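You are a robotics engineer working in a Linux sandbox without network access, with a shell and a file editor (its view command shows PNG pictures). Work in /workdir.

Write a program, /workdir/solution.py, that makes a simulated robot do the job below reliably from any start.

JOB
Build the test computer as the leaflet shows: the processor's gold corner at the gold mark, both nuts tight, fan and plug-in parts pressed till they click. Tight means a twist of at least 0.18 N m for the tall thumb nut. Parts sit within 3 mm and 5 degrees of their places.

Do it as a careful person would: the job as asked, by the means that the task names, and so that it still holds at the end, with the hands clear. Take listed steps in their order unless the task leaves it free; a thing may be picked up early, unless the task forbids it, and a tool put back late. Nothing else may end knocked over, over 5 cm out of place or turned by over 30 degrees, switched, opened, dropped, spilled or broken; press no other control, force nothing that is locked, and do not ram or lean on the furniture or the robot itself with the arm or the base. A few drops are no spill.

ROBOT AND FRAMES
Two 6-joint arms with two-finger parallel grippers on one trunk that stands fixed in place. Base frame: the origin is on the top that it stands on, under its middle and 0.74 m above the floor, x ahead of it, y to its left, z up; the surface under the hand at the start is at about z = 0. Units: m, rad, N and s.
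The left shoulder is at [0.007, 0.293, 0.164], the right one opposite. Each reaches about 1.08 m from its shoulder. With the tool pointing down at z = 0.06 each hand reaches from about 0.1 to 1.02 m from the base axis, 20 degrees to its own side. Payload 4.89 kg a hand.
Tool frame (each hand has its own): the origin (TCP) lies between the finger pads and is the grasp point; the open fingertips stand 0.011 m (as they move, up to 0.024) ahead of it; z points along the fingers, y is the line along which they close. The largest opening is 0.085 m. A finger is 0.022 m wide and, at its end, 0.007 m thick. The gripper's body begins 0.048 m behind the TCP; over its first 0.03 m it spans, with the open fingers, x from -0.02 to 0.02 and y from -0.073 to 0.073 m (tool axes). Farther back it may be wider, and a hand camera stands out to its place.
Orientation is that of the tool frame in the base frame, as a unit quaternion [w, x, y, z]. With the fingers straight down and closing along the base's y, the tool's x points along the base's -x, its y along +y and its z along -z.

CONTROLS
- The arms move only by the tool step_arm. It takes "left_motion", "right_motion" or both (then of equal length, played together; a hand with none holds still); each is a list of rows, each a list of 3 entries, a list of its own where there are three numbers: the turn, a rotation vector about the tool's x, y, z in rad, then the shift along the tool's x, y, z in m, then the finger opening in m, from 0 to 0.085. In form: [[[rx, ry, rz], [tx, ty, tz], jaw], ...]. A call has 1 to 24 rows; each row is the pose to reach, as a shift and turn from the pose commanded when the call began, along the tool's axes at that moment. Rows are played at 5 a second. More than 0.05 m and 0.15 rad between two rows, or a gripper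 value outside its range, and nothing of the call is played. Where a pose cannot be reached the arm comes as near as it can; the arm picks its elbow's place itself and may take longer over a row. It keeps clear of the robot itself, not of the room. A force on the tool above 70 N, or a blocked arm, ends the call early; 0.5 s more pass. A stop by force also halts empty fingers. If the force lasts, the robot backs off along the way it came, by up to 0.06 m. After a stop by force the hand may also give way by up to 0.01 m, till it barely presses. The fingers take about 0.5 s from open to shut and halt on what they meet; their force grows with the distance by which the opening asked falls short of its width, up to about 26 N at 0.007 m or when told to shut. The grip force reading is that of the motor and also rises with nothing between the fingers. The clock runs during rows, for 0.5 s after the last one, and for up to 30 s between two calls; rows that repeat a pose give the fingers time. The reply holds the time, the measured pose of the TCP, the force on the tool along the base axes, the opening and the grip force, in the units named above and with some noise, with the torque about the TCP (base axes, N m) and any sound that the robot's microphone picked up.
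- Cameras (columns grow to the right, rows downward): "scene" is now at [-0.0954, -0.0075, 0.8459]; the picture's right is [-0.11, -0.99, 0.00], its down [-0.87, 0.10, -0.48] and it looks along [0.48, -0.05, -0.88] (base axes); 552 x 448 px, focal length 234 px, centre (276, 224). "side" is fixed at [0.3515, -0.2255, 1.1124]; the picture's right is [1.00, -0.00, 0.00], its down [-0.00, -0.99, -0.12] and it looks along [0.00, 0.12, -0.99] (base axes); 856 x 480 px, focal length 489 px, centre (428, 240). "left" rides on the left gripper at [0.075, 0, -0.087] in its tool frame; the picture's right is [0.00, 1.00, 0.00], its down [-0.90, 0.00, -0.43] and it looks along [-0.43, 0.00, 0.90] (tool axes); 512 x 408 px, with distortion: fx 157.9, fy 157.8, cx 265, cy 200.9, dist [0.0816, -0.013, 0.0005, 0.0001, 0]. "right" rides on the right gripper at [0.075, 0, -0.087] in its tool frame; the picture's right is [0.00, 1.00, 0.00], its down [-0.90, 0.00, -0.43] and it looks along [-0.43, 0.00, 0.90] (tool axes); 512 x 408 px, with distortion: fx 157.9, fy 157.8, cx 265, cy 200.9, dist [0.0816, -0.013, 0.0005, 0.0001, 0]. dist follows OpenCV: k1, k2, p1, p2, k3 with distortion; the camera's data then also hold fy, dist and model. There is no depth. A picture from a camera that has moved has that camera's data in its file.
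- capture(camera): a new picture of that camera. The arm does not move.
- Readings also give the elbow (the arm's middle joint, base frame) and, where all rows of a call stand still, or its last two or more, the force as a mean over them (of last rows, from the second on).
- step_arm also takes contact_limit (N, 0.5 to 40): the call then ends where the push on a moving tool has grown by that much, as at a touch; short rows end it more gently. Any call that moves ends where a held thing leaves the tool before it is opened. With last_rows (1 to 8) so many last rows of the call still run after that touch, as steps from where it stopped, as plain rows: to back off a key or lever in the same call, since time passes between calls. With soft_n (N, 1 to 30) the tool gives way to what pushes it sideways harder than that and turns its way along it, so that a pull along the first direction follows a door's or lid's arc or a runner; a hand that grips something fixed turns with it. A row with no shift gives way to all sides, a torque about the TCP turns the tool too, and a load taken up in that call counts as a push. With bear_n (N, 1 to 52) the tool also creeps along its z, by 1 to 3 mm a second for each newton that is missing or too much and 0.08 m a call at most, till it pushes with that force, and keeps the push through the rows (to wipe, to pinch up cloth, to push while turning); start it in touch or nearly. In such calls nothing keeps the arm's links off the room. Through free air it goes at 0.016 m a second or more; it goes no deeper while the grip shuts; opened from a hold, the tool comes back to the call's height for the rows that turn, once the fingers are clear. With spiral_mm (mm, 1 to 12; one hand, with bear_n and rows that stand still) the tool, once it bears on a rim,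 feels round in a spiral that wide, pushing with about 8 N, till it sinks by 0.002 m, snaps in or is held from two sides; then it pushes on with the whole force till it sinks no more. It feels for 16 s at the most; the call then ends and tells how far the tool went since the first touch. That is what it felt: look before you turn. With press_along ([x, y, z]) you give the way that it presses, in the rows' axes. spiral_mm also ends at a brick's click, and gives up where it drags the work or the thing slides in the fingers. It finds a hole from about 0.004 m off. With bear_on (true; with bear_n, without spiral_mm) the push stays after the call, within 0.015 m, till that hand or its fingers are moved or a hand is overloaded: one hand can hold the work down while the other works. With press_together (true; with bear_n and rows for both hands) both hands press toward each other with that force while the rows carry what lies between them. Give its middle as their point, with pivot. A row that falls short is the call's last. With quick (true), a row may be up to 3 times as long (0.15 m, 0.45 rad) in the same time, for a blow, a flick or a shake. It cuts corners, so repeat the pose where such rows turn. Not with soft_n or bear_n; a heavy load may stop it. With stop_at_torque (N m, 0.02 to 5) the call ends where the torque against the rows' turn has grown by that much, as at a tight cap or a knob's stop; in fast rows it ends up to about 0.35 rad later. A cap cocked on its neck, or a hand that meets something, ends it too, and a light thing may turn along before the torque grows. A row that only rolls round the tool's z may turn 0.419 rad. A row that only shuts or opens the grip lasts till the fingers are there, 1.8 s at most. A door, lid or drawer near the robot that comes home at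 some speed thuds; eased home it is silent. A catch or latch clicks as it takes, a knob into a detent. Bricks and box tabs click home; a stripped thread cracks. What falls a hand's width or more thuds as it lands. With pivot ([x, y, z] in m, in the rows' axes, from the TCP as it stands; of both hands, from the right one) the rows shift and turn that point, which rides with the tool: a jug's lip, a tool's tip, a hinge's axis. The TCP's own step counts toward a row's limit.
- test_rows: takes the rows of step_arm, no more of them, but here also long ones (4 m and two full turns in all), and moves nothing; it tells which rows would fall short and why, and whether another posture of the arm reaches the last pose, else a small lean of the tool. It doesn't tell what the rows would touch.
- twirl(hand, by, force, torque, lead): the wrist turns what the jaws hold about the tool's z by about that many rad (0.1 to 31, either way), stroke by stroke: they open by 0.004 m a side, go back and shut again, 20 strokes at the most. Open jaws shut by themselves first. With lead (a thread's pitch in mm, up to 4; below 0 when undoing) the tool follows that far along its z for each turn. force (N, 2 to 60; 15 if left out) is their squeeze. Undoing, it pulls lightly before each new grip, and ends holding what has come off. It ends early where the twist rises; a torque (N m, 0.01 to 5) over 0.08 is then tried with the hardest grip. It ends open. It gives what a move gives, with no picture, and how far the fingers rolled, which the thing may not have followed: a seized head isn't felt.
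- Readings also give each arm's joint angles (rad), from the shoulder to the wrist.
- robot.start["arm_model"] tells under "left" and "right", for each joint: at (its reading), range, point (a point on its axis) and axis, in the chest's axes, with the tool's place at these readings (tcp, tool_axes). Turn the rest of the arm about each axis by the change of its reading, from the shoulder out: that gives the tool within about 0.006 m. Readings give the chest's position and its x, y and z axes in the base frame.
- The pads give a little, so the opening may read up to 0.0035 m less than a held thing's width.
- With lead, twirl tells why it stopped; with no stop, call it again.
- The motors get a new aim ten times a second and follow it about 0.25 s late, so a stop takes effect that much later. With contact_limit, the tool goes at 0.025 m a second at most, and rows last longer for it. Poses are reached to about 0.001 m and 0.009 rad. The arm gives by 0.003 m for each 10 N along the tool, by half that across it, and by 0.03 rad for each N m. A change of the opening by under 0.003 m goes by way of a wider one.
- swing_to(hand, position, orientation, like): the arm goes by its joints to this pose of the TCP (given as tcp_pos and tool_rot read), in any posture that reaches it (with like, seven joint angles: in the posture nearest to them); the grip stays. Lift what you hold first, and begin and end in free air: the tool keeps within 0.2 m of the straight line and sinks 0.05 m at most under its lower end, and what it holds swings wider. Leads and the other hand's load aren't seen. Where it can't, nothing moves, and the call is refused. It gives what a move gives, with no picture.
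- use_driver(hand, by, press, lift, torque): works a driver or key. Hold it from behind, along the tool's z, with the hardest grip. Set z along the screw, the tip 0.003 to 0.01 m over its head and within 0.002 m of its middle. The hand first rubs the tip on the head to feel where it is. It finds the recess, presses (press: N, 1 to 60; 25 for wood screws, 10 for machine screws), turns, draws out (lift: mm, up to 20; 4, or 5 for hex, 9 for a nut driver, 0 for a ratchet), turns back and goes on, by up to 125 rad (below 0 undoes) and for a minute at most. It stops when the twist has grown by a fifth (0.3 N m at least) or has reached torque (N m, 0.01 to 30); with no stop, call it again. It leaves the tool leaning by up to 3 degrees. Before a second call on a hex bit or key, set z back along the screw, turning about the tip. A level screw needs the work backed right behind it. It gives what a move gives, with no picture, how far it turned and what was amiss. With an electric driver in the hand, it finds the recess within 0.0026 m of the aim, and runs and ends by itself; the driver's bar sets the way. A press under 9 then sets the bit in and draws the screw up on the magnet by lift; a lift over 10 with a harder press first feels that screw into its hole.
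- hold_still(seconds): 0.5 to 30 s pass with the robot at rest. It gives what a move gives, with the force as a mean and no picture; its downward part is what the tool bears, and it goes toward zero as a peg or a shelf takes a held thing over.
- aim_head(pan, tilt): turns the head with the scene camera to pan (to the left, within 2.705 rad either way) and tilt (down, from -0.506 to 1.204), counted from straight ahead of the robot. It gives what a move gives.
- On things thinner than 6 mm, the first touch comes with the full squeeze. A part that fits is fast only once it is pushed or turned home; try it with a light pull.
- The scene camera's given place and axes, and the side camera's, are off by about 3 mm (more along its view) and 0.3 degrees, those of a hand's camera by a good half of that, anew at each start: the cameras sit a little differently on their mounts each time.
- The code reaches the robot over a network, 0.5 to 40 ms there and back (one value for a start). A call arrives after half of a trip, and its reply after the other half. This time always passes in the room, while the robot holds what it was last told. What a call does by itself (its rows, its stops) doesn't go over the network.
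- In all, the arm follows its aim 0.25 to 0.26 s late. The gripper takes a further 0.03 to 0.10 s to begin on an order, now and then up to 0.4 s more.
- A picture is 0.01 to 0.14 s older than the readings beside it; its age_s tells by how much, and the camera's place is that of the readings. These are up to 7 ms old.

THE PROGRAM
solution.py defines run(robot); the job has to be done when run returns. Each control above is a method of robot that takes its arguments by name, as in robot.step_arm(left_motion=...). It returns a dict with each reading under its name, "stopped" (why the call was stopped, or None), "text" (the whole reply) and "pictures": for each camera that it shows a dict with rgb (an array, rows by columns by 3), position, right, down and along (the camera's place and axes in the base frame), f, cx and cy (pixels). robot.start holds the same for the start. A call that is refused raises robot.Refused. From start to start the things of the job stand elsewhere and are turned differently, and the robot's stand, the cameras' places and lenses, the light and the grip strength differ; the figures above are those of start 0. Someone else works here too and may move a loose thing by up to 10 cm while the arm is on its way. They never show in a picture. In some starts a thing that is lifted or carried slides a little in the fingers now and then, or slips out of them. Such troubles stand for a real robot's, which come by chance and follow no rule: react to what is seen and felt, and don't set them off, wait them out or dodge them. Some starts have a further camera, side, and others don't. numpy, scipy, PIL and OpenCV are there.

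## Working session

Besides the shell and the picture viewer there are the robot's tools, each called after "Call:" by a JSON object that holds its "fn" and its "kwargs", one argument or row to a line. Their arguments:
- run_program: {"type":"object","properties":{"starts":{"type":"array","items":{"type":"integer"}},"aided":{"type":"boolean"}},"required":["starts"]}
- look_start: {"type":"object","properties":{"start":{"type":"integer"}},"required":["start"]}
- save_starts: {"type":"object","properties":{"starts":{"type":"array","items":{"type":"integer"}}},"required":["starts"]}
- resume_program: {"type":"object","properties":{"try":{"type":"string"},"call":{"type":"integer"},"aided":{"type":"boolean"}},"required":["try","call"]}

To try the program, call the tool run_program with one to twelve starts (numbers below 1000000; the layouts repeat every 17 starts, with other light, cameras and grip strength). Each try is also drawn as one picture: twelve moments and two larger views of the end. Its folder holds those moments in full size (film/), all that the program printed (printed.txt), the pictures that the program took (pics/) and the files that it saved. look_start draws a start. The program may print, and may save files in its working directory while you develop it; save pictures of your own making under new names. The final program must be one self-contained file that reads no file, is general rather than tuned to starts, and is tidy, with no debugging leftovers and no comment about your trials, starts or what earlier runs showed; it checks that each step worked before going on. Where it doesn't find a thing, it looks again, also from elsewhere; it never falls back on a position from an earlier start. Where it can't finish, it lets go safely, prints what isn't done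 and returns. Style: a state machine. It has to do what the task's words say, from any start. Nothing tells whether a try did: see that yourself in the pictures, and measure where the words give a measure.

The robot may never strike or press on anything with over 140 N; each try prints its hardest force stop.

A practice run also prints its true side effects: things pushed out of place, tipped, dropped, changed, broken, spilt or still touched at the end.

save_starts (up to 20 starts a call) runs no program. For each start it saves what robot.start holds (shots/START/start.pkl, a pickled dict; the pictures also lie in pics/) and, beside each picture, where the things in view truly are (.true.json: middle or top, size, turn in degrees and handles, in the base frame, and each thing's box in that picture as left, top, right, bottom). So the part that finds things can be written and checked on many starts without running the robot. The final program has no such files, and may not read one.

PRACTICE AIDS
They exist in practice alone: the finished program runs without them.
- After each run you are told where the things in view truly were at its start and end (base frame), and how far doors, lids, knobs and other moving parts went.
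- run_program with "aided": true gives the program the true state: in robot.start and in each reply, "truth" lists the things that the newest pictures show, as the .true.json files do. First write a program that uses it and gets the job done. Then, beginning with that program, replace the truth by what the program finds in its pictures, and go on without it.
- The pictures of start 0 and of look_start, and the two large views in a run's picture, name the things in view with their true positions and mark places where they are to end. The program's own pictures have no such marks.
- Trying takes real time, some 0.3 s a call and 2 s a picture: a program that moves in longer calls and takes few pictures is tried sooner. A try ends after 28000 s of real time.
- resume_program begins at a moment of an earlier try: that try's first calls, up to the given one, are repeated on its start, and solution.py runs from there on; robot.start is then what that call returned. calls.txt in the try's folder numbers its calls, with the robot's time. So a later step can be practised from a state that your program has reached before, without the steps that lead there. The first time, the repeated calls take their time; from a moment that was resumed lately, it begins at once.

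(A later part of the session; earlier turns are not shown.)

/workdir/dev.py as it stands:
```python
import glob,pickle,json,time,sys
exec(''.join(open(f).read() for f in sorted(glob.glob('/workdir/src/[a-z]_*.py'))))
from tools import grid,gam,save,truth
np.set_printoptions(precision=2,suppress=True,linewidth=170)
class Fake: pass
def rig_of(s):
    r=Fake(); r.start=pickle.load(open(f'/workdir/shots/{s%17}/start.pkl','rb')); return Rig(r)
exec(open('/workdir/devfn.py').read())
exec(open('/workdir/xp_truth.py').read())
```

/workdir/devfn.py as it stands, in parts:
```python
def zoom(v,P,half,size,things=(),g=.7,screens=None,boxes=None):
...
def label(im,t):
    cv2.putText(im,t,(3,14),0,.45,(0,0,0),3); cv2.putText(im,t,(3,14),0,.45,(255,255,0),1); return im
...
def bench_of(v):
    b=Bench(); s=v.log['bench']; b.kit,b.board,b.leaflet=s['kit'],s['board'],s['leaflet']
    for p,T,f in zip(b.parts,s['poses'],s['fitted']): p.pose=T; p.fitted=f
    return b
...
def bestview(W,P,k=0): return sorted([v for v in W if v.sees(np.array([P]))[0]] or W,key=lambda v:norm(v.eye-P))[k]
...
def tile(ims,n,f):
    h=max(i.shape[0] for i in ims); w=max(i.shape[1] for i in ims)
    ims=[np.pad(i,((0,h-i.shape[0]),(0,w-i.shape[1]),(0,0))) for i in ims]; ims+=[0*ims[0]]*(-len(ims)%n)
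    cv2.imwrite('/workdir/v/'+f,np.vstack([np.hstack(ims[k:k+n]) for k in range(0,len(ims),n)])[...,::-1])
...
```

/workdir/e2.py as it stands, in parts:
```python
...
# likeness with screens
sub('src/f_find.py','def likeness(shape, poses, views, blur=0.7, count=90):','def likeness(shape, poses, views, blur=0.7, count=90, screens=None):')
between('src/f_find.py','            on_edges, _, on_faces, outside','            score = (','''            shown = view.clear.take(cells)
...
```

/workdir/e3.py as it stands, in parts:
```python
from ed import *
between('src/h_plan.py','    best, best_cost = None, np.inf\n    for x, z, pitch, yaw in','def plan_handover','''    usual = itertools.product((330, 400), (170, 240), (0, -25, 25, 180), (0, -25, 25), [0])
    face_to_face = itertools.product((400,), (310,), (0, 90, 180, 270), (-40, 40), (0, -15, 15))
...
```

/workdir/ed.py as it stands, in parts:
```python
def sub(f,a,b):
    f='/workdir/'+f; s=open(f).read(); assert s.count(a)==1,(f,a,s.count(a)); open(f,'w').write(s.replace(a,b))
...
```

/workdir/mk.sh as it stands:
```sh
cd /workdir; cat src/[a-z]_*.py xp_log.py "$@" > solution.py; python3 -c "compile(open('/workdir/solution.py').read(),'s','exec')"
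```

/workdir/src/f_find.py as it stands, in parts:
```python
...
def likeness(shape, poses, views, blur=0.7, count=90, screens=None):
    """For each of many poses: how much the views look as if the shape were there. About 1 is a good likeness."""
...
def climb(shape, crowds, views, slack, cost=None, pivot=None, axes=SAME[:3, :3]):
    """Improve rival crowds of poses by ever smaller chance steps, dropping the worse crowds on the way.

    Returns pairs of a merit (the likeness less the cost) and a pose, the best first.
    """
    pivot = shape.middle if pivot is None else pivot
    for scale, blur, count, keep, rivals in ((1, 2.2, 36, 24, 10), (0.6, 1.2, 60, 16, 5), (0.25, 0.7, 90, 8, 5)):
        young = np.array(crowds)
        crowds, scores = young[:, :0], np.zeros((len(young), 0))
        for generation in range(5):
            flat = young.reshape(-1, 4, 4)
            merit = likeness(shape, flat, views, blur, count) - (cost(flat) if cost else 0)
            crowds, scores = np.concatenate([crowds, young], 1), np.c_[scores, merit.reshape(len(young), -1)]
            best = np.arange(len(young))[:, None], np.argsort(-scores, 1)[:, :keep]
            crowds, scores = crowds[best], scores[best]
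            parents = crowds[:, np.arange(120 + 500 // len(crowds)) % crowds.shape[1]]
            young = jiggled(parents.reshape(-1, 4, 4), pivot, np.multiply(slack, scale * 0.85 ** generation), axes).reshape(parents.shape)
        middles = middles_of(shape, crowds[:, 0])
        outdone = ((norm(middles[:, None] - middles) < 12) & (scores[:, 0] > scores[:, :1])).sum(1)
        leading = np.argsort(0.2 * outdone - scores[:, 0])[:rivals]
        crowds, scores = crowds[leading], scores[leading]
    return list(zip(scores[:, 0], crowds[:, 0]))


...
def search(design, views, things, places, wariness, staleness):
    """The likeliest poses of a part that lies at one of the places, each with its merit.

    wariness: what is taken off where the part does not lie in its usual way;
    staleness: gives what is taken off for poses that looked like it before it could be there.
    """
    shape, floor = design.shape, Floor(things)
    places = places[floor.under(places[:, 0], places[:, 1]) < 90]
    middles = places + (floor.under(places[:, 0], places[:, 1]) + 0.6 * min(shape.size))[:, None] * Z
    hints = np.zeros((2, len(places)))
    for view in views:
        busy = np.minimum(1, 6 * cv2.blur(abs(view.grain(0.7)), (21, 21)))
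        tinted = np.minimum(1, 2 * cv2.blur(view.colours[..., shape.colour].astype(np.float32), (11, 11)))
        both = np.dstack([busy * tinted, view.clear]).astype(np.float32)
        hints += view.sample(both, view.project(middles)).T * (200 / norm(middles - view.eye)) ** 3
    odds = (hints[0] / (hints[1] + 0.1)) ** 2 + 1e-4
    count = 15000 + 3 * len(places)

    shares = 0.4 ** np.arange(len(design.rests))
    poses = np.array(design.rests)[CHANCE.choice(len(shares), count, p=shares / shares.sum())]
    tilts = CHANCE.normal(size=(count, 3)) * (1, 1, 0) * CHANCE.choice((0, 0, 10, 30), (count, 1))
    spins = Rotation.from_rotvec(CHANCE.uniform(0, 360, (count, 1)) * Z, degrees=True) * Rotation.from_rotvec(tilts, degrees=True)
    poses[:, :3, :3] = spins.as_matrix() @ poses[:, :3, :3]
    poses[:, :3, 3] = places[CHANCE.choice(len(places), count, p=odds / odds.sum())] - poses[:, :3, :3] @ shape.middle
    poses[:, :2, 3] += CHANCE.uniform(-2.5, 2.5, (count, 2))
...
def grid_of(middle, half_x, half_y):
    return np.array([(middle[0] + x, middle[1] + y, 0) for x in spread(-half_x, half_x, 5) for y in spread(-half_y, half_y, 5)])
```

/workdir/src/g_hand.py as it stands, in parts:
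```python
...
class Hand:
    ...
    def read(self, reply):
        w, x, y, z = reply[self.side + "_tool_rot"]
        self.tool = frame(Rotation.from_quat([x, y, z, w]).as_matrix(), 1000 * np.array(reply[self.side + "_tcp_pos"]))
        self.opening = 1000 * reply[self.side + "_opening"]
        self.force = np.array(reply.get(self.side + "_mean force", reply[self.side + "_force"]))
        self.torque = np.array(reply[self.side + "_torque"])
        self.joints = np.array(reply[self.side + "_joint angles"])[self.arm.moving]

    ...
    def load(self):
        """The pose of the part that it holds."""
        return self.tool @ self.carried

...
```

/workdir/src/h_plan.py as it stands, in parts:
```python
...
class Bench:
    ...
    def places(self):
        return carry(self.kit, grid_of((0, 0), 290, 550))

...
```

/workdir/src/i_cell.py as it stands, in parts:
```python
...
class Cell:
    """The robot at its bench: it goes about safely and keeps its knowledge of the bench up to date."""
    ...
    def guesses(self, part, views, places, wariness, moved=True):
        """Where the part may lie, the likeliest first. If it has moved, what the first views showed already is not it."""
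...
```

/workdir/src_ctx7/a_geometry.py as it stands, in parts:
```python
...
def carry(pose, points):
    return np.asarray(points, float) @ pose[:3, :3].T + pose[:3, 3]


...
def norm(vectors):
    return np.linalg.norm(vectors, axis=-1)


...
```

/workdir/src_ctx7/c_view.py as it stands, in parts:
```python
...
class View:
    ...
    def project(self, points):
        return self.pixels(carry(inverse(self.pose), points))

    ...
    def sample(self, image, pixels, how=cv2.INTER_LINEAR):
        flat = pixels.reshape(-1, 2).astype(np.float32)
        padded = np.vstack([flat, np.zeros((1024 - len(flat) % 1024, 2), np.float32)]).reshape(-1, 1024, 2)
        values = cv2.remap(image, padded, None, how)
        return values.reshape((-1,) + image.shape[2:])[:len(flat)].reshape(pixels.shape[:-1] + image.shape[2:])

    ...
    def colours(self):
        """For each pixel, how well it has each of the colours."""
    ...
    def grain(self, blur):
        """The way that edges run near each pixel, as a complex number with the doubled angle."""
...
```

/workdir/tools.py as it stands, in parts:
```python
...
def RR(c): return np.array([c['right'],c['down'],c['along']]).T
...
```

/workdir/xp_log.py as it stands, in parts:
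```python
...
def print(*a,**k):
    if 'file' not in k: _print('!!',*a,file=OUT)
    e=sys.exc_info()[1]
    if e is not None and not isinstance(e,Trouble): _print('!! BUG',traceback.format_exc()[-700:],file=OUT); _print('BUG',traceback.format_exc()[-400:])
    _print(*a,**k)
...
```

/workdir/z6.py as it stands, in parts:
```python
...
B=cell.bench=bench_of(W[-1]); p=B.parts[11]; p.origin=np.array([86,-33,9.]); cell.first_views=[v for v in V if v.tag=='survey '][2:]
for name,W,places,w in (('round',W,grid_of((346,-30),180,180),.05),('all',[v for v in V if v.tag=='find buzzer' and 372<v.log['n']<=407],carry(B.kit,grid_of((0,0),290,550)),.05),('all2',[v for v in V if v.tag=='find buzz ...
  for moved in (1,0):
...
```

```bash
cd /workdir; export OMP_NUM_THREADS=1 OPENBLAS_NUM_THREADS=1; cat > z7.py <<'E'
exec(open('/workdir/dev.py').read())
V,rig,d=load('018_start2'); cell=Cell.__new__(Cell); cell.rig=rig; cell.hands=rig.hands
W=[v for v in V if v.tag=='find buzzer' and 352<v.log['n']<=362]
B=cell.bench=bench_of(W[-1]); p=B.parts[11]; p.origin=np.array([86,-33,9.]); cell.first_views=[v for v in V if v.tag=='survey '][2:]
print([v.eye for v in W]); print(B.kit[:3,3],B.leaflet[:3,3])
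import builtins
_s=search
def search(design,views,things,places,wariness,staleness):
    R=_s(design,views,things,places,wariness,staleness)
    for m,T in R: print('%.2f'%m,carry(T,design.middle).round(0),'now %.2f'%likeness(design.shape,T[None],views)[0],'first %.2f %.2f'%(likeness(design.shape,T[None],cell.first_views)[0],likeness(design.shape,T[None],cell.first_views,1.2,20)[0]))
    global RR; RR=R
    return R
cell.guesses(p,W,grid_of((346,-30),180,180),.05,1)
ims=[]
for P in [carry(T,p.design.middle) for m,T in RR[:3]]+[np.array([473,-91,9.])]:
    for v in (bestview(W,P),bestview(cell.first_views,P)): ims.append(label(zoom(v,P,40,220),str(P.round(0))))
tile(ims,4,'a.png')
E
python3 z7.py; cat src/c_view.py | sed -n 1,120p
```

```text
[array([293.38, -74.77, 217.32]), array([403.7 , -74.38, 215.72]), array([403.01,  34.63, 217.52]), array([293.7 ,  34.43, 216.72])]
[230.04 -85.13   0.07] [481.52 -84.31  -0.07]
1.37 [ 215. -108.   32.] now 1.39 first -0.02 -0.01
1.36 [ 215. -108.   32.] now 1.38 first -0.02 -0.01
1.35 [ 215. -108.   34.] now 1.37 first -0.01 -0.00
1.35 [ 215. -108.   33.] now 1.37 first -0.02 0.00
0.65 [223.  31.  58.] now 0.89 first -0.02 0.00


# ----------------------------------------------------------------------------
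# Pictures
# ----------------------------------------------------------------------------

CHANCE = np.random.default_rng(0)


class View:
    """A picture together with the place it was taken from."""

    def __init__(self, picture, hand, tool, arms):
        self.rgb = picture["rgb"].astype(np.float32)
        self.focal = np.array([picture["f"], picture["fy"]])
        self.centre = np.array([picture["cx"], picture["cy"]])
        self.dist = np.asarray(picture["dist"], float)
        self.hand, self.tool = hand, tool
        # The fingers may stand behind a thing as well as before it; the rest of the robot just hides what it covers.
        self.fingers = fingers(hand.opening).grown(1.0).at(tool) + hand_boxes(round(hand.other.opening)).at(hand.other.tool)
        inner = np.pad(np.ones(np.subtract(self.rgb.shape[:2], 6), np.uint8), 3)
        self.free = self.masked(inner, (knuckles(hand.opening) + PALM[:6]).grown(1.0).at(tool) + arms)

    @property
    def pose(self):
        return self.tool @ self.hand.mount

    def masked(self, image, boxes):
        image = image.copy()
        cube = np.array([p for p in itertools.product(np.linspace(-1, 1, 7), repeat=3) if max(map(abs, p)) == 1])
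        for pose, half in zip(boxes.poses, boxes.halves):
            local = carry(inverse(self.pose) @ pose, cube * half)
            local = local[norm(local[:, :2]) < 2.3 * local[:, 2]]
            if len(local) > 2:
                cv2.fillConvexPoly(image, cv2.convexHull(self.pixels(local).round().astype(np.int32)), 0)
        return image

    @property
    def eye(self):
        return self.pose[:3, 3]

    def pixels(self, local):
        """Pixels of points given in the camera's frame."""
        flat = local[..., :2] / np.maximum(local[..., 2:], 1e-3)
        x, y = flat[..., 0], flat[..., 1]
        k1, k2, p1, p2, _ = self.dist
        square = np.minimum(x * x + y * y, 4.5)
        scale = 1 + square * (k1 + k2 * square)
        bent = np.stack([x * scale + p2 * square, y * scale + p1 * square], -1)
        bent += 2 * flat * np.clip(p2 * x + p1 * y, -0.01, 0.01)[..., None]
        return np.clip(bent * self.focal + self.centre, -5000, 5000)

    def cells(self, local):
        """Like pixels, but quick and rough: whole columns and rows, for coordinates that run along the second axis."""
        scale = 1 / np.maximum(local[:, 2], 1)
        x, y = local[:, 0] * scale, local[:, 1] * scale
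        square = np.minimum(x * x + y * y, 4.5)
        scale = (1 + square * (float(self.dist[0]) + float(self.dist[1]) * square)) * float(self.focal.mean())
        x, y = x * scale + float(self.centre[0] + 0.5), y * scale + float(self.centre[1] + 0.5)
        height, width = self.free.shape
        return x + 1j * y, np.clip(y, 0, height - 1).astype(np.int32) * width + np.clip(x, 0, width - 1).astype(np.int32)

    def project(self, points):
        return self.pixels(carry(inverse(self.pose), points))

    def rays(self, pixels):
        matrix = np.array([[self.focal[0], 0, self.centre[0]], [0, self.focal[1], self.centre[1]], [0, 0, 1]])
        flat = cv2.undistortPointsIter(np.asarray(pixels, float).reshape(-1, 1, 2), matrix, self.dist, None, None,
                                       (cv2.TERM_CRITERIA_COUNT, 25, 0)).reshape(-1, 2)
        return np.c_[flat, np.ones(len(flat))] @ self.pose[:3, :3].T

    def sample(self, image, pixels, how=cv2.INTER_LINEAR):
        flat = pixels.reshape(-1, 2).astype(np.float32)
        padded = np.vstack([flat, np.zeros((1024 - len(flat) % 1024, 2), np.float32)]).reshape(-1, 1024, 2)
        values = cv2.remap(image, padded, None, how)
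        return values.reshape((-1,) + image.shape[2:])[:len(flat)].reshape(pixels.shape[:-1] + image.shape[2:])

    def sees(self, points, screens=None):
        """Which points lie in the picture with nothing known in front of them."""
        seen = self.sample(self.free, self.project(points), cv2.INTER_NEAREST) > 0
        screens = self.fingers if screens is None else self.fingers + screens
        if len(screens) and seen.any():
            front = points[seen] + 0.5 * unit(self.eye - points[seen])
            seen[seen] = ~screens.crossed(front, self.eye).any(1)
        return seen

    def sees_well(self, point):
        return norm(point - self.eye) < 200 and unit(self.eye - point)[2] > 0.7 and self.sees(point[None])[0]

    def grey(self):
        """The colour of the pale things in a wide view."""
        pixels = self.rgb[self.free > 0]
        return np.median(pixels[pixels.min(1) > np.percentile(pixels.min(1), 75)], 0)

    def colours(self):
        """For each pixel, how well it has each of the colours."""
        rgb = cv2.GaussianBlur(self.rgb, (0, 0), 0.7) / self.hand.white.astype(np.float32) + 0.05
        red, blue = np.log(rgb[..., 0] / rgb[..., 1]), np.log(rgb[..., 2] / rgb[..., 1])
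        squares = np.dstack([(red - one) ** 2 + (blue - two) ** 2 for one, two in HUES])
        shares = np.exp((squares.min(-1, keepdims=True) - squares) / 0.02)
        shares /= shares.sum(-1, keepdims=True)
        dark = np.clip((0.6 - rgb.max(-1)) / 0.2, 0, 1) * np.clip(1.6 - np.hypot(red, blue) / 0.22, 0, 1)
        shares *= 1 - dark[..., None]
        return (np.dstack([shares, dark, shares[..., GREY] + dark]) * self.clear[..., None]).astype(np.float16)

    def clear(self):
        """Where no part of the robot is in the picture."""
        return self.masked(self.free, self.fingers)

    @functools.lru_cache(maxsize=64)
    def grain(self, blur):
        """The way that edges run near each pixel, as a complex number with the doubled angle."""
        across, down = (cv2.Sobel(self.rgb, cv2.CV_32F, *order) / 8 for order in ((1, 0), (0, 1)))
        field = ((down - 1j * across) ** 2).sum(-1)
        strength = np.sqrt(abs(field)) / (cv2.blur(self.rgb.mean(-1), (3, 3)) + 40)
        ridge = np.maximum(strength - 0.8 * cv2.GaussianBlur(strength, (0, 0), 2.0), 0)
        field *= self.clear * ridge / np.hypot(cv2.dilate(ridge, np.ones((5, 5))), 0.03) / (abs(field) + 1e-6)
        field = np.hypot(1, blur / 0.7) * ndimage.gaussian_filter(field, blur)
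```

View /workdir/v/a.png

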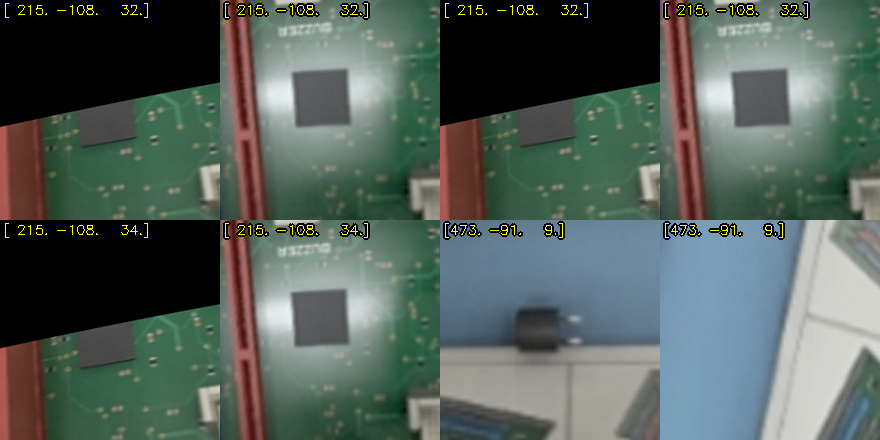

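```bash
cd /workdir; export OMP_NUM_THREADS=1 OPENBLAS_NUM_THREADS=1; cat > /tmp/e.py <<'E'
exec(open('/workdir/ed.py').read())
sub('f_find.py','''    hints = np.zeros((2, len(places)))
    for view in views:
        busy = np.minimum(1, 6 * cv2.blur(abs(view.grain(0.7)), (21, 21)))
        tinted = np.minimum(1, 2 * cv2.blur(view.colours[..., shape.colour].astype(np.float32), (11, 11)))
        both = np.dstack([busy * tinted, view.clear]).astype(np.float32)
        hints += view.sample(both, view.project(middles)).T * (200 / norm(middles - view.eye)) ** 3
    odds = (hints[0] / (hints[1] + 0.1)) ** 2 + 1e-4
''','''    hints, witnesses = np.zeros((2, len(places))), np.zeros(len(places))
    for view in views:
        busy = np.minimum(1, 6 * cv2.blur(abs(view.grain(0.7)), (21, 21)))
        tinted = np.minimum(1, 2 * cv2.blur(view.colours[..., shape.colour].astype(np.float32), (11, 11)))
        layers = np.dstack([busy * tinted, view.clear, cv2.erode(view.clear, np.ones((15, 15)))]).astype(np.float32)
        values, distances = view.sample(layers, view.project(middles)).T, norm(middles - view.eye)
        hints += values[:2] * (200 / distances) ** 3
        witnesses += values[2] * (distances < 320 + max(shape.size))
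    odds = ((hints[0] / (hints[1] + 0.1)) ** 2 + 1e-4) * np.where(witnesses > 1.5, 1, 1e-6)  # in one view alone, flat things deceive
''')
sub('f_find.py','''np.argsort(0.2 * outdone - scores[:, 0])''','''np.argsort(0.15 * outdone ** 2 - scores[:, 0])''')
sub('h_plan.py','''        return carry(self.kit, grid_of((0, 0), 290, 550))''','''        places = carry(self.kit, grid_of((0, 0), 290, 550))
        return places[places[:, 0] > 20]''')
E
cat ed.py; python3 /tmp/e.py; python3 z7.py; sed -i 's/carry(B.kit,grid_of((0,0),290,550))/B.places()/g' z6.py; python3 z6.py
```

```text
def sub(f,a,b):
    f='/workdir/'+f; s=open(f).read(); assert s.count(a)==1,(f,a,s.count(a)); open(f,'w').write(s.replace(a,b))
def between(f,a,b,new):
    f='/workdir/'+f; s=open(f).read(); assert s.count(a)==1,(f,a,s.count(a)); i=s.index(a); j=s.index(b,i+1); open(f,'w').write(s[:i]+new+s[j:])
[array([293.38, -74.77, 217.32]), array([403.7 , -74.38, 215.72]), array([403.01,  34.63, 217.52]), array([293.7 ,  34.43, 216.72])]
[230.04 -85.13   0.07] [481.52 -84.31  -0.07]
1.37 [ 215. -108.   32.] now 1.39 first -0.02 -0.01
1.36 [ 215. -108.   32.] now 1.38 first -0.02 -0.01
1.35 [ 215. -108.   34.] now 1.37 first -0.01 -0.00
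1.35 [ 215. -108.   33.] now 1.37 first -0.02 0.00
0.65 [223.  31.  58.] now 0.89 first -0.02 0.00
[(array([False, False, False]), array([49.8, 49.8, 15. ])), (array([False,  True, False]), array([132.6,   5.8,  33.6])), (array([ True, False, False]), array([16.4, 80. , 53. ])), (array([ True,  True, False]), array([14.76, 14.76, 22.4 ])), (array([ True,  True, False]), array([69. , 11.8, 98.8]))]
round 4 6.4s [[215.0, -108.0, 32.0], [223.0, 31.0, 58.0]]
round 4 0.8s [[215.0, -108.0, 32.0], [223.0, 32.0, 58.0]]
all 14 9.4s [[-52.0, -14.0, 69.0], [472.0, -91.0, 9.0], [-54.0, -35.0, 9.0], [213.0, 278.0, 43.0]]
all 14 3.3s [[-61.0, -14.0, 60.0], [-51.0, -14.0, 69.0], [-54.0, -36.0, 9.0], [213.0, 278.0, 43.0]]
all2 10 8.2s [[473.0, -92.0, 9.0], [166.0, 268.0, 43.0], [186.0, 247.0, 44.0], [170.0, 280.0, 43.0]]
all2 10 1.8s [[473.0, -92.0, 9.0], [165.0, 267.0, 44.0], [186.0, 247.0, 44.0]]Traceback (most recent call last):
  File "/tmp/e.py", line 2, in <module>
    sub('f_find.py','''    hints = np.zeros((2, len(places)))
    ~~~^^^^^^^^^^^^^^^^^^^^^^^^^^^^^^^^^^^^^^^^^^^^^^^^^^^^^^
        for view in views:
        ^^^^^^^^^^^^^^^^^^
    ...<13 lines>...
        odds = ((hints[0] / (hints[1] + 0.1)) ** 2 + 1e-4) * np.where(witnesses > 1.5, 1, 1e-6)  # in one view alone, flat things deceive
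        ^^^^^^^^^^^^^^^^^^^^^^^^^^^^^^^^^^^^^^^^^^^^^^^^^^^^^^^^^^^^^^^^^^^^^^^^^^^^^^^^^^^^^^^^^^^^^^^^^^^^^^^^^^^^^^^^^^^^^^^^^^^^^^^^^
    ''')
    ^^^^
  File "<string>", line 2, in sub
FileNotFoundError: [Errno 2] No such file or directory: '/workdir/f_find.py'
```

```bash
cd /workdir; export OMP_NUM_THREADS=1 OPENBLAS_NUM_THREADS=1; sed -i "s#sub('f_#sub('src/f_#; s#sub('h_#sub('src/h_#" /tmp/e.py;  python3 /tmp/e.py; python3 z7.py; python3 z6.py
```

```text
[array([293.38, -74.77, 217.32]), array([403.7 , -74.38, 215.72]), array([403.01,  34.63, 217.52]), array([293.7 ,  34.43, 216.72])]
[230.04 -85.13   0.07] [481.52 -84.31  -0.07]
0.83 [ 217. -113.   30.] now 0.84 first 0.00 0.01
0.73 [473. -91.   9.] now 0.73 first -0.15 -0.14
0.65 [219.  28.  54.] now 0.79 first -0.12 -0.12
0.63 [220. 121.  57.] now 0.82 first -0.18 -0.20
0.48 [284.  29.  54.] now 0.65 first 0.02 0.03
[(array([False, False, False]), array([49.8, 49.8, 15. ])), (array([False,  True, False]), array([132.6,   5.8,  33.6])), (array([ True, False, False]), array([16.4, 80. , 53. ])), (array([ True,  True, False]), array([14.76, 14.76, 22.4 ])), (array([ True,  True, False]), array([69. , 11.8, 98.8]))]
round 4 8.9s [[217.0, -113.0, 30.0], [473.0, -91.0, 9.0], [219.0, 28.0, 54.0], [220.0, 121.0, 57.0], [284.0, 29.0, 54.0]]
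round 4 1.1s [[217.0, -114.0, 30.0], [216.0, 122.0, 59.0], [473.0, -91.0, 8.0], [222.0, 32.0, 57.0], [284.0, 29.0, 53.0]]
all 14 9.0s [[472.0, -95.0, 9.0], [182.0, 271.0, 44.0], [213.0, 278.0, 43.0]]
all 14 3.0s [[472.0, -91.0, 10.0], [210.0, -113.0, 27.0], [213.0, 278.0, 44.0], [184.0, 270.0, 44.0], [192.0, 257.0, 44.0]]
all2 10 6.8s [[473.0, -91.0, 9.0], [187.0, 250.0, 43.0], [174.0, 286.0, 43.0]]
all2 10 1.3s [[473.0, -91.0, 9.0], [187.0, 250.0, 44.0], [170.0, 273.0, 43.0]]
```

```bash
cd /workdir; export OMP_NUM_THREADS=1 OPENBLAS_NUM_THREADS=1; sh mk.sh; cat fake.py | head -80; (timeout 500 python3 fake.py 0 > /tmp/f0.out 2>&1 &  timeout 500 python3 fake.py 2 > /tmp/f2.out 2>&1; wait); tail -n 8 /tmp/f0.out /tmp/f2.out
```

```text
"""kinematic dry run of the state machine, perception replaced by the truth"""
import os,sys
os.makedirs('/tmp/f%d'%os.getpid(),exist_ok=True)
sys.path.insert(0,'/workdir'); exec(open('/workdir/dev.py').read())
TR=pickle.load(open('/workdir/truths.pkl','rb')); CLOSE=pickle.load(open('/workdir/close.pkl','rb'))
class Robot:
    class Refused(Exception): pass
    def __init__(s,n):
        s.start=pickle.load(open(f'/workdir/shots/{n%17}/start.pkl','rb')); s.r={k:v for k,v in s.start.items() if k!='pictures'}; s.g=Rig(s); s.r['text']=''
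        s.b=Bench(); from_truth(s.b,TR[n%17])
        for p in s.b.parts:
            if (n,p.name) in CLOSE: p.pose=CLOSE[n,p.name]
    def step_arm(s,**a):
        j=JOB[0]; s.r['heard']=None; s.r['stopped']=None
        for h in s.g.hands:
            rows=a.get(h.side+'_motion'); H=getattr(j.rig,h.side)
            if not rows: continue
            assert len(rows)<=24; A=h.aim; prev=A; s.r[h.side+'_force']=[0,0,0]
            for r,t,jaw in rows:
                P=A@twist(np.r_[np.array(t)*1e3,np.degrees(r)]); d,an=apart(P,prev); assert d<=50 and (an<=8.59 or d<.01 and an<24),(d,an); prev=P
                q=h.arm.solve(P,h.joints)
                if q is None: print('IK?',TAG[0])
                else: h.joints=q
            if H.part and TAG[0].split()[0] in('insert','push_home'):
                z=(P@H.carried)[2,3]-j.seat()[2,3]
                z-=5.5*(H.part.design is NUT)
                if z<0:
                    P=raised(P,-z); s.r[h.side+'_force']=[0,0,8]; s.r['heard']='snap'; s.r['stopped']='touch' if 'contact_limit' in a else None
            if H.part and TAG[0].startswith('set_down') and 'contact_limit' in a: P=raised(P,max(0,Floor(j.bench.things()).sunk(H.part.design.shape,(P@H.carried)[None])[0])); s.r['stopped']='touch'
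            w=(H.grip if H.part else j.pick.grip if TAG[0].startswith('grasp') else Grip(0,25.4,0) if TAG[0].startswith('screw') else j.put.grip).width if jaw==0 and (H.part or TAG[0].startswith('screw') or TAG[0].startswith(('grasp','hand_over')) and H is (j.hand if TAG[0].startswith('grasp') else j.hand.other)) else 0
            h.aim=P; x,y,z,w_=Rotation.from_matrix(P[:3,:3]).as_quat(); s.r[h.side+'_tcp_pos']=P[:3,3]/1e3; s.r[h.side+'_tool_rot']=[w_,x,y,z]; s.r[h.side+'_opening']=jaw or w/1e3
            s.r[h.side+'_joint angles']=np.insert(h.joints,2,0); s.r['time_s']+=.5+.2*len(rows)
        return dict(s.r)
    def twirl(s,**a): return dict(s.r,stopped='the twist at the wrist rose to the torque asked for')
    def capture(s,camera):
        h=getattr(s.g,camera); P=h.aim@MOUNT; p=dict(s.start['pictures'][camera]); p['position']=P[:3,3]/1e3; p['right'],p['down'],p['along']=P[:3,:3].T
        return dict(pictures={camera:p})
JOB=[None]
os.chdir('/tmp/f%d'%os.getpid()); exec(open('/workdir/xp_log.py').read())
def legibility(*a): return 0
def goldness(*a): return 0
def likeness(shape,poses,*a,**k): return np.ones(len(poses))
def fit(shape,pose,*a,**k): return pose,.8
def climb(shape,crowds,*a,**k): return [(1,crowds[0][0])]
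def adjust(s,l,slack,*a): return np.zeros(len(slack)),.8
def search(design,*a): return [(1,p.pose) for p in R.b.parts if p.design is design]
def best_of(shape,*a): return 1,(R.b.kit if shape is MAINBOARD else R.b.leaflet@LEAN)
wrap(Job,'__init__',lambda s,*a: JOB.__setitem__(0,s))
if os.environ.get('X'): exec(open('/workdir/'+os.environ['X']).read())
for n in map(int,sys.argv[1:]):
    OUT=open(f'/tmp/fake{n}.txt','w',buffering=1); R=Robot(n); t=time.time(); LOG.clear(); run(R); print(n,'sim %.0f'%R.r['time_s'],'pics',len(LOG),'cpu %.0f'%(time.time()-t))
==> /tmp/f0.out <==
The test computer is built.
0 sim 670 pics 134 cpu 53

==> /tmp/f2.out <==
The test computer is built.
2 sim 782 pics 137 cpu 87
```

Call:
{"fn": "run_program", "kwargs": {
  "starts": [1,3,4,8],
  "aided": true
}}

```text
start 1: the program ran to its end; ended at 1081 s after 638 calls; force stops 0; side effects: none; picture: runs/019_start1/film.png
truly, at the start (base frame, m): salvaged processor middle [0.215, 0.155, 0.02], turned -90.0 degrees; copper block middle [0.215, 0.225, 0.022], turned -90.0 degrees; finned cooler middle [0.435, 0.123, 0.027], turned 102.0 degrees; backup battery middle [0.223, -0.4, 0.019], turned 16.0 degrees; tall thumb nut middle [0.365, 0.155, 0.027], turned 90.0 degrees; tall thumb nut middle [0.435, 0.238, 0.027], turned 44.0 degrees; cooling fan middle [0.344, 0.389, 0.008], turned 171.0 degrees; memory module middle [0.265, -0.264, 0.025], turned -90.0 degrees; memory module middle [0.265, -0.224, 0.025], turned -90.0 degrees; memory module middle [0.265, -0.304, 0.025], turned -90.0 degrees; memory module middle [0.265, -0.344, 0.025], turned -90.0 degrees; network card middle [0.345, -0.396, 0.014], turned 154.0 degrees; buzzer middle [0.136, 0.206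, 0.008], turned 77.0 degrees; disk drive middle [0.4, 0.29, 0.058], turned -90.0 degrees; leaflet middle [0.612, -0.027, 0.133], turned -94.0 degrees; computer kitting board middle [0.325, -0.035, 0.016], turned -90.0 degrees
truly, at the end (base frame, m): salvaged processor middle [0.314, -0.006, 0.028], turned -90.0 degrees; copper block middle [0.314, -0.006, 0.035], turned -90.0 degrees; finned cooler middle [0.314, -0.007, 0.057], turned 90.0 degrees; backup battery middle [0.223, -0.4, 0.019], turned 16.0 degrees; tall thumb nut middle [0.314, 0.041, 0.063], turned -22.0 degrees; tall thumb nut middle [0.314, -0.053, 0.063], turned -46.0 degrees; cooling fan middle [0.314, -0.007, 0.076], turned 0.0 degrees; memory module middle [0.281, -0.092, 0.044], turned -90.0 degrees; memory module middle [0.265, -0.224, 0.025], turned -90.0 degrees; memory module middle [0.265, -0.304, 0.025], turned -90.0 degrees; memory module middle [0.265, -0.344, 0.025], turned -90.0 degrees; network card middle [0.345, -0.396, 0.014], turned 154.0 degrees; buzzer middle [0.136, 0.206, 0.008], turned 77.0 degrees; disk drive middle [0.4, 0.29, 0.058], turned -90.0 degrees; scrap tray middle [0.195, 0.645, 0.013], turned -92.0 degrees; red thumb nut middle [0.325, 0.722, 0.083], turned -90.0 degrees
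memory module 1: it has slipped in the fingers, or out of them
memory module 1: it is not where it seemed to be
memory module 1: the fingers did not close on it as they should
memory module 1: it is not where it seemed to be
memory module 1: the fingers did not close on it as they should
memory module 1: the fingers did not close on it as they should
memory module 1: the fingers did not close on it as they should
memory module 1: it is not where it seemed to be
memory module 1: it is not where it seemed to be
memory module 1: it is not where it seemed to be
memory module 1: it is not where it seemed to be
memory module 1: it is not where it seemed to be
memory module 1: it is not where it seemed to be
Not done: memory module 1, memory module 2, memory module 3, memory module 4, network card, buzzer, battery, disk drive

start 3: the program ran to its end; ended at 1283 s after 753 calls; force stops 0; side effects: none; picture: runs/019_start3/film.png
truly, at the start (base frame, m): salvaged processor middle [0.265, 0.105, 0.02], turned -90.0 degrees; copper block middle [0.265, 0.175, 0.022], turned -90.0 degrees; finned cooler middle [0.34, 0.14, 0.037], turned -90.0 degrees; backup battery middle [0.503, -0.268, 0.019], turned -127.0 degrees; tall thumb nut middle [0.476, 0.006, 0.027], turned 73.0 degrees; tall thumb nut middle [0.445, 0.159, 0.027], turned -76.0 degrees; cooling fan middle [0.374, 0.259, 0.021], turned 177.0 degrees; memory module middle [0.315, -0.314, 0.025], turned -90.0 degrees; memory module middle [0.315, -0.274, 0.025], turned -90.0 degrees; memory module middle [0.315, -0.354, 0.025], turned -90.0 degrees; memory module middle [0.315, -0.394, 0.025], turned -90.0 degrees; network card middle [0.457, -0.379, 0.015], turned -143.0 degrees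; buzzer middle [0.454, 0.331, 0.009], turned -174.0 degrees; disk drive middle [0.45, 0.24, 0.058], turned -90.0 degrees; leaflet middle [0.668, -0.061, 0.133], turned -92.0 degrees; computer kitting board middle [0.375, -0.085, 0.016], turned -90.0 degrees
truly, at the end (base frame, m): salvaged processor middle [0.364, -0.057, 0.028], turned -90.0 degrees; copper block middle [0.364, -0.057, 0.035], turned -90.0 degrees; finned cooler middle [0.364, -0.056, 0.057], turned -90.0 degrees; backup battery middle [0.259, -0.05, 0.031], turned -90.0 degrees; tall thumb nut middle [0.364, -0.01, 0.063], turned 107.0 degrees; tall thumb nut middle [0.364, -0.104, 0.063], turned 180.0 degrees; cooling fan middle [0.364, -0.056, 0.076], turned 90.0 degrees; memory module middle [0.331, -0.143, 0.039], turned -90.0 degrees; memory module middle [0.331, -0.163, 0.039], turned -90.0 degrees; memory module middle [0.331, -0.183, 0.039], turned -90.0 degrees; memory module middle [0.331, -0.203, 0.039], turned -90.0 degrees; network card middle [0.295, -0.04, 0.049], turned -90.0 degrees; buzzer middle [0.268, -0.118, 0.033], turned 90.0 degrees; disk drive middle [0.357, 0.032, 0.07], turned -90.0 degrees; scrap tray middle [0.245, 0.595, 0.013], turned -92.0 degrees; red thumb nut middle [0.375, 0.672, 0.083], turned -90.0 degrees
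The test computer is built.

start 4: the program ran to its end; ended at 490 s after 234 calls; force stops 0; side effects: none; picture: runs/019_start4/film.png
truly, at the start (base frame, m): salvaged processor middle [0.215, 0.205, 0.02], turned -90.0 degrees; copper block middle [0.215, 0.275, 0.022], turned -90.0 degrees; finned cooler middle [0.464, 0.205, 0.027], turned 98.0 degrees; backup battery middle [0.485, -0.327, 0.017], turned 20.0 degrees; tall thumb nut middle [0.389, 0.188, 0.027], turned 110.0 degrees; tall thumb nut middle [0.309, 0.275, 0.027], turned 110.0 degrees; cooling fan middle [0.292, 0.428, 0.008], turned 87.0 degrees; memory module middle [0.265, -0.214, 0.025], turned -90.0 degrees; memory module middle [0.265, -0.174, 0.025], turned -90.0 degrees; memory module middle [0.265, -0.254, 0.025], turned -90.0 degrees; memory module middle [0.265, -0.294, 0.025], turned -90.0 degrees; network card middle [0.162, -0.207, 0.007], turned -79.0 degrees; buzzer middle [0.451, 0.134, 0.017], turned -18.0 degrees; disk drive middle [0.4, 0.34, 0.058], turned -90.0 degrees; leaflet middle [0.621, -0.022, 0.133], turned -89.0 degrees
truly, at the end (base frame, m): salvaged processor middle [0.315, 0.043, 0.028], turned -90.0 degrees; copper block middle [0.315, 0.043, 0.035], turned -90.0 degrees; finned cooler middle [0.316, 0.042, 0.057], turned 90.0 degrees; backup battery middle [0.485, -0.327, 0.017], turned 20.0 degrees; tall thumb nut middle [0.389, 0.188, 0.027], turned 110.0 degrees; tall thumb nut middle [0.382, 0.312, 0.027], turned 114.0 degrees; cooling fan middle [0.292, 0.428, 0.008], turned 87.0 degrees; memory module middle [0.265, -0.214, 0.025], turned -90.0 degrees; memory module middle [0.265, -0.174, 0.025], turned -90.0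 degrees; memory module middle [0.265, -0.254, 0.025], turned -90.0 degrees; memory module middle [0.265, -0.294, 0.025], turned -90.0 degrees; network card middle [0.162, -0.207, 0.007], turned -79.0 degrees; buzzer middle [0.451, 0.134, 0.017], turned -18.0 degrees; disk drive middle [0.4, 0.34, 0.058], turned -90.0 degrees; computer test bed middle [0.28, 0.015, 0.031], turned -90.0 degrees; scrap tray middle [0.195, 0.695, 0.013], turned -92.0 degrees
nut 1: it is not where it seemed to be
nut 1: it is no longer as it was
nut 1: it is no longer as it was
nut 1: it is no longer as it was
nut 1: it is no longer as it was
nut 1: it is no longer as it was
nut 1: it is no longer as it was
nut 1: it is no longer as it was
nut 1: it is no longer as it was
nut 1: it is no longer as it was
nut 1: it is no longer as it was
nut 1: it is no longer as it was
nut 1: it is no longer as it was
Not done: nut 1, nut 2, fan, memory module 1, memory module 2, memory module 3, memory module 4, network card, buzzer, battery, disk drive

start 8: the program ran to its end; ended at 1402 s after 849 calls; force stops 0; side effects: none; picture: runs/019_start8/film.png
truly, at the start (base frame, m): salvaged processor middle [0.265, 0.255, 0.02], turned -90.0 degrees; copper block middle [0.265, 0.325, 0.022], turned -90.0 degrees; finned cooler middle [0.51, 0.286, 0.027], turned 94.0 degrees; backup battery middle [0.515, -0.201, 0.019], turned -99.0 degrees; tall thumb nut middle [0.446, 0.233, 0.027], turned -27.0 degrees; tall thumb nut middle [0.441, 0.319, 0.027], turned 154.0 degrees; cooling fan middle [0.357, 0.472, 0.012], turned 63.0 degrees; memory module middle [0.315, -0.164, 0.025], turned -90.0 degrees; memory module middle [0.315, -0.124, 0.025], turned -90.0 degrees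; memory module middle [0.315, -0.204, 0.025], turned -90.0 degrees; memory module middle [0.315, -0.244, 0.025], turned -90.0 degrees; network card middle [0.193, 0.049, 0.007], turned -43.0 degrees; buzzer middle [0.382, 0.317, 0.017], turned -100.0 degrees; disk drive middle [0.45, 0.39, 0.058], turned -90.0 degrees; leaflet middle [0.667, 0.045, 0.133], turned -92.0 degrees; computer kitting board middle [0.375, 0.065, 0.016], turned -90.0 degrees
truly, at the end (base frame, m): salvaged processor middle [0.365, 0.093, 0.028], turned -90.0 degrees; copper block middle [0.364, 0.093, 0.035], turned -90.0 degrees; finned cooler middle [0.364, 0.094, 0.057], turned 90.0 degrees; backup battery middle [0.258, 0.1, 0.031], turned -90.0 degrees; tall thumb nut middle [0.364, 0.046, 0.063], turned -134.0 degrees; tall thumb nut middle [0.364, 0.14, 0.063], turned 4.0 degrees; cooling fan middle [0.364, 0.094, 0.076], turned -90.0 degrees; memory module middle [0.331, 0.007, 0.039], turned -90.0 degrees; memory module middle [0.331, -0.013, 0.039], turned -90.0 degrees; memory module middle [0.331, -0.033, 0.039], turned -90.0 degrees; memory module middle [0.331, -0.053, 0.039], turned -90.0 degrees; network card middle [0.295, 0.11, 0.049], turned -90.0 degrees; buzzer middle [0.268, 0.032, 0.033], turned 90.0 degrees; disk drive middle [0.357, 0.182, 0.07], turned -90.0 degrees; computer test bed middle [0.329, 0.065, 0.031], turned -90.0 degrees; computer kitting board middle [0.375, 0.065, 0.016], turned -90.0 degrees
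buzzer: the fingers met something
memory module 2: it is no longer as it was
The test computer is built.
```

```bash
cd /workdir; cat lg.sh; grep -n "^[a-z!]" runs/019_start4/detail.txt | sed -n '28,70p' | cut -c1-120; grep -n "stock" runs/019_start4/detail.txt
```

```text
# lg.sh run from to
python3 - "$@" <<'P'
import sys,re,os
run,a,b=(sys.argv[1:]+[''])[:3]; W=int(os.environ.get('W',200)); on=False; out=[]; st=''
for l in open(f'/workdir/runs/{run}/detail.txt'):
    l=l.rstrip()
    if re.search(a,l): on=True
    if on and b and re.search(b,l): break
    if not on: continue
    if not l.startswith((' ','!')): st=l.split()[0]
    if l.startswith('    settled'):
        n=int(l.split()[-1]); 
        if st in('insert','hand_over'):
            del out[len(out)-n:len(out)-1]
        continue
    if re.match('    stock|next_part|plan |approach|grasp|carry_over|release|aim|    board|push_home',l): continue
    if st=='screw' and l.startswith('     #') and '[' not in l.split(' o')[-1]: continue
    if st=='release' and l.startswith('     #') and 'heard' not in l: continue
    if l.startswith('    measure') and not os.environ.get('M') and st!='check': continue
    l=re.sub(r'stopped in row \d+ \(\w+ hand\): the force on the tool changed by as much as was asked.*','TOUCH',l)
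    l=re.sub(r'stopped in row \d+ \(\w+ hand\):','S:',l); l=re.sub(r"the \w+ tool went since the first touch: \[.*?\]',",'',l); l=re.sub(r' real\d+','',l)
    l=re.sub(r"\['hardest press.*?stops so far: .'\]|'hardest press.*?stops so far: .',? ?",'',l)
    l=re.sub(r' +',' ',l).replace('[ ','[').replace(' ]',']').replace("'",'').replace('-0. ','0 ').replace('. ',' ').replace('.]',']').replace('bear_n: ','b').replace(', spiral_mm: ',' sp')
    l=re.sub(r' t\d{2,} ',' ',l).replace('it sank and bears again, or is held from both sides','SANK')
    out.append(l[:W])
print('\n'.join(out))
P
82:judge cooler #106 t180 real247
83:plan cooler #106 t180 real247
85:approach cooler #106 t180 real248
87:grasp cooler #108 t188 real253
88:show cooler #112 t195 real259
89:carry_over cooler #112 t195 real259
90:aim cooler #115 t203 real266
93:insert cooler #117 t203 real269
98:release cooler #121 t211 real275
102:check cooler #124 t215 real279
106:next_part cooler #126 t215 real282
107:inspect nut 1 #126 t215 real282
111:!! nut 1: it is not where it seemed to be
112:recover nut 1 #132 t223 real289
113:find nut 1 #132 t223 real289
115:inspect nut 1 #141 t232 real301
120:judge nut 1 #145 t239 real308
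121:plan nut 1 #145 t239 real308
123:approach nut 1 #145 t239 real321
125:!! nut 1: it is no longer as it was
126:recover nut 1 #148 t257 real329
127:inspect nut 1 #148 t257 real329
132:judge nut 1 #153 t261 real335
133:plan nut 1 #153 t261 real335
135:approach nut 1 #153 t261 real345
137:!! nut 1: it is no longer as it was
138:recover nut 1 #156 t277 real353
139:inspect nut 1 #156 t277 real353
144:judge nut 1 #160 t280 real358
145:plan nut 1 #160 t280 real358
147:approach nut 1 #160 t280 real368
149:!! nut 1: it is no longer as it was
150:recover nut 1 #164 t295 real375
151:inspect nut 1 #164 t295 real375
156:judge nut 1 #168 t298 real380
157:plan nut 1 #168 t298 real380
159:approach nut 1 #168 t298 real391
161:!! nut 1: it is no longer as it was
162:recover nut 1 #171 t313 real398
163:inspect nut 1 #171 t313 real398
168:judge nut 1 #175 t316 real403
169:plan nut 1 #175 t316 real403
171:approach nut 1 #175 t316 real414
10:    stock cooler [463.4 205.4  27.2]
11:    stock nut 1 [308.6 275.1  26.5]
12:    stock nut 2 [389.  187.9  27.4]
13:    stock fan [291.3 427.9   6.8]
14:    stock network card [ 161.9 -207.8    7. ]
15:    stock buzzer [451.4 134.   16.5]
16:    stock battery [ 484.8 -326.2   16.1]
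```

```bash
cd /workdir; n=$(grep -n "^inspect nut 1" runs/019_start4/detail.txt | head -1 | cut -d: -f1); sed -n "$n,+60p" runs/019_start4/detail.txt | cut -c1-210
```

```text
inspect nut 1 #126 t215 real282
    measure nut 1 0.01 [-1.5  1.8 -0.6 -0.3 -0.1 -0. ] ['-0.01', '-0.05'] tilt 0 
    measure nut 1 0.07 [-0.2 -2.2  0.   0.9 -0.1  0.2] ['0.13', '-0.03'] tilt 26 
    measure nut 1 0.47 [ 0.2  0.4 -0.5 -1.2  0.4  1.8] ['0.34', '0.62'] tilt 76 
!! nut 1: it is not where it seemed to be
recover nut 1 #132 t223 real289
find nut 1 #132 t223 real289
    guesses nut 1 [206. 188.  25.] [207. 223.  23.] [447.  91.  20.] [382. 312.  27.] [206. 257.  20.]
inspect nut 1 #141 t232 real301
    measure nut 1 0.15 [-2.7  0.6 -0.9 -0.7  2.2 -2. ] ['0.26', '0.05'] tilt 68 
    measure nut 1 0.31 [ 0.2 -0.3  0.9 -0.  -1.3 -0.7] ['0.27', '0.35'] tilt 88 
    measure nut 1 0.74 [ 0.  -0.3  2.9  0.  -0.7  1. ] ['0.71', '0.75'] tilt 88 
    measure nut 1 0.51 [ 0.1 -0.1 -0.7 -0.1  0.4 -1.3] ['0.47', '0.54'] tilt 87 
judge nut 1 #145 t239 real308
plan nut 1 #145 t239 real308
    l w25 o41 c10.9+3.4 tip[-0. -1. 43.] z[-0.  -0.9  0.3] y[-1.  0.  0.] -> r w25 o41 c4.4+2.9 tip[ 0.  0. 26.] z[ 0.  0. -1.] y[0. 1. 0.] PASS
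approach nut 1 #145 t239 real321
    measure nut 1 0.58 [-0.2 -0.6 -0.7 -0.   0.7 -0. ] ['0.63', '0.75', '0.30'] tilt 87 
!! nut 1: it is no longer as it was
recover nut 1 #148 t257 real329
inspect nut 1 #148 t257 real329
    measure nut 1 0.77 [-1.2 -1.   1.1  0.  -2.8 -0.1] ['0.75', '0.78'] tilt 91 
    measure nut 1 0.76 [-0.1  0.4  0.8 -0.   0.3  1.2] ['0.74', '0.76'] tilt 91 
    measure nut 1 0.76 [-0.   0.6 -0.5 -0.  -0.1  1.1] ['0.71', '0.79'] tilt 91 
    measure nut 1 0.74 [-0.1 -0.  -0.1  0.  -0.5 -0.4] ['0.73', '0.73'] tilt 92 
judge nut 1 #153 t261 real335
plan nut 1 #153 t261 real335
    l w25 o41 c10.2+3.3 tip[-3. -4. 42.] z[-0.5 -0.9 -0. ] y[-0.9  0.5  0. ] -> r w25 o41 c4.4+2.9 tip[-0.  0. 26.] z[-0.  0. -1.] y[-0.5 -0.9  0. ] PASS
approach nut 1 #153 t261 real345
    measure nut 1 0.43 [ 0.  -0.   0.2 -0.  -0.3  0. ] ['0.30', '0.78', '0.12'] tilt 91 
!! nut 1: it is no longer as it was
recover nut 1 #156 t277 real353
inspect nut 1 #156 t277 real353
    measure nut 1 0.54 [ 0.1 -0.1  0.1  0.  -0.2 -0.4] ['0.77', '0.29'] tilt 91 
    measure nut 1 0.79 [-0.1  0.2 -0.1  0.   1.8 -0.3] ['0.80', '0.77'] tilt 91 
    measure nut 1 0.78 [-0.3 -0.5  1.2  0.   0.  -0.3] ['0.81', '0.75'] tilt 91 
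    measure nut 1 0.61 [ 0.  -0.7  0.4  0.1 -0.3 -1.4] ['0.59', '0.62'] tilt 93 
judge nut 1 #160 t280 real358
plan nut 1 #160 t280 real358
    l w25 o41 c9.1+2.4 tip[-1. -5. 33.] z[-0.3 -1.  -0. ] y[-1.   0.3  0. ] -> r w25 o41 c4.4+3.0 tip[-0.  0. 26.] z[-0.  0. -1.] y[0.3 1.  0. ] PASS
approach nut 1 #160 t280 real368
    measure nut 1 0.57 [-0.2  0.1  0.1  0.   0.8 -0.3] ['0.79', '0.74', '0.02'] tilt 90 
!! nut 1: it is no longer as it was
recover nut 1 #164 t295 real375
inspect nut 1 #164 t295 real375
    measure nut 1 0.76 [-0.1 -0.6  0.8 -0.  -1.2  0.3] ['0.74', '0.77'] tilt 92 
    measure nut 1 0.76 [ 0.  -0.   0.2 -0.   0.1  0.4] ['0.74', '0.77'] tilt 92 
    measure nut 1 0.75 [ 0.1 -0.   1.   0.  -0.7 -0.9] ['0.77', '0.71'] tilt 93 
    measure nut 1 0.72 [-0.1 -0.4 -0.9  0.  -1.6 -1.2] ['0.67', '0.75'] tilt 91 
judge nut 1 #168 t298 real380
plan nut 1 #168 t298 real380
    l w25 o41 c9.7+2.4 tip[-1. -5. 24.] z[-0.3 -1.  -0. ] y[-1.   0.3  0. ] -> r w25 o41 c4.4+3.0 tip[-0.  0. 26.] z[-0.  0. -1.] y[-0.3 -1.   0. ] PASS
approach nut 1 #168 t298 real391
    measure nut 1 0.54 [ 0.  -0.3 -0.6  0.  -0.  -0. ] ['0.75', '0.77', '0.04'] tilt 92 
!! nut 1: it is no longer as it was
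recover nut 1 #171 t313 real398
inspect nut 1 #171 t313 real398
    measure nut 1 0.73 [ 0.1  0.   0.1 -0.  -0.3  0. ] ['0.72', '0.73'] tilt 93 
    measure nut 1 0.76 [-0.   0.1  0.8  0.  -0.6 -0.3] ['0.75', '0.76'] tilt 92 
    measure nut 1 0.73 [-0.1  0.1  2.4  0.   1.2 -0.4] ['0.66', '0.78'] tilt 91 
    measure nut 1 0.76 [ 0.  -0.6  2.3 -0.  -0.3  0.8] ['0.74', '0.76'] tilt 92 
```

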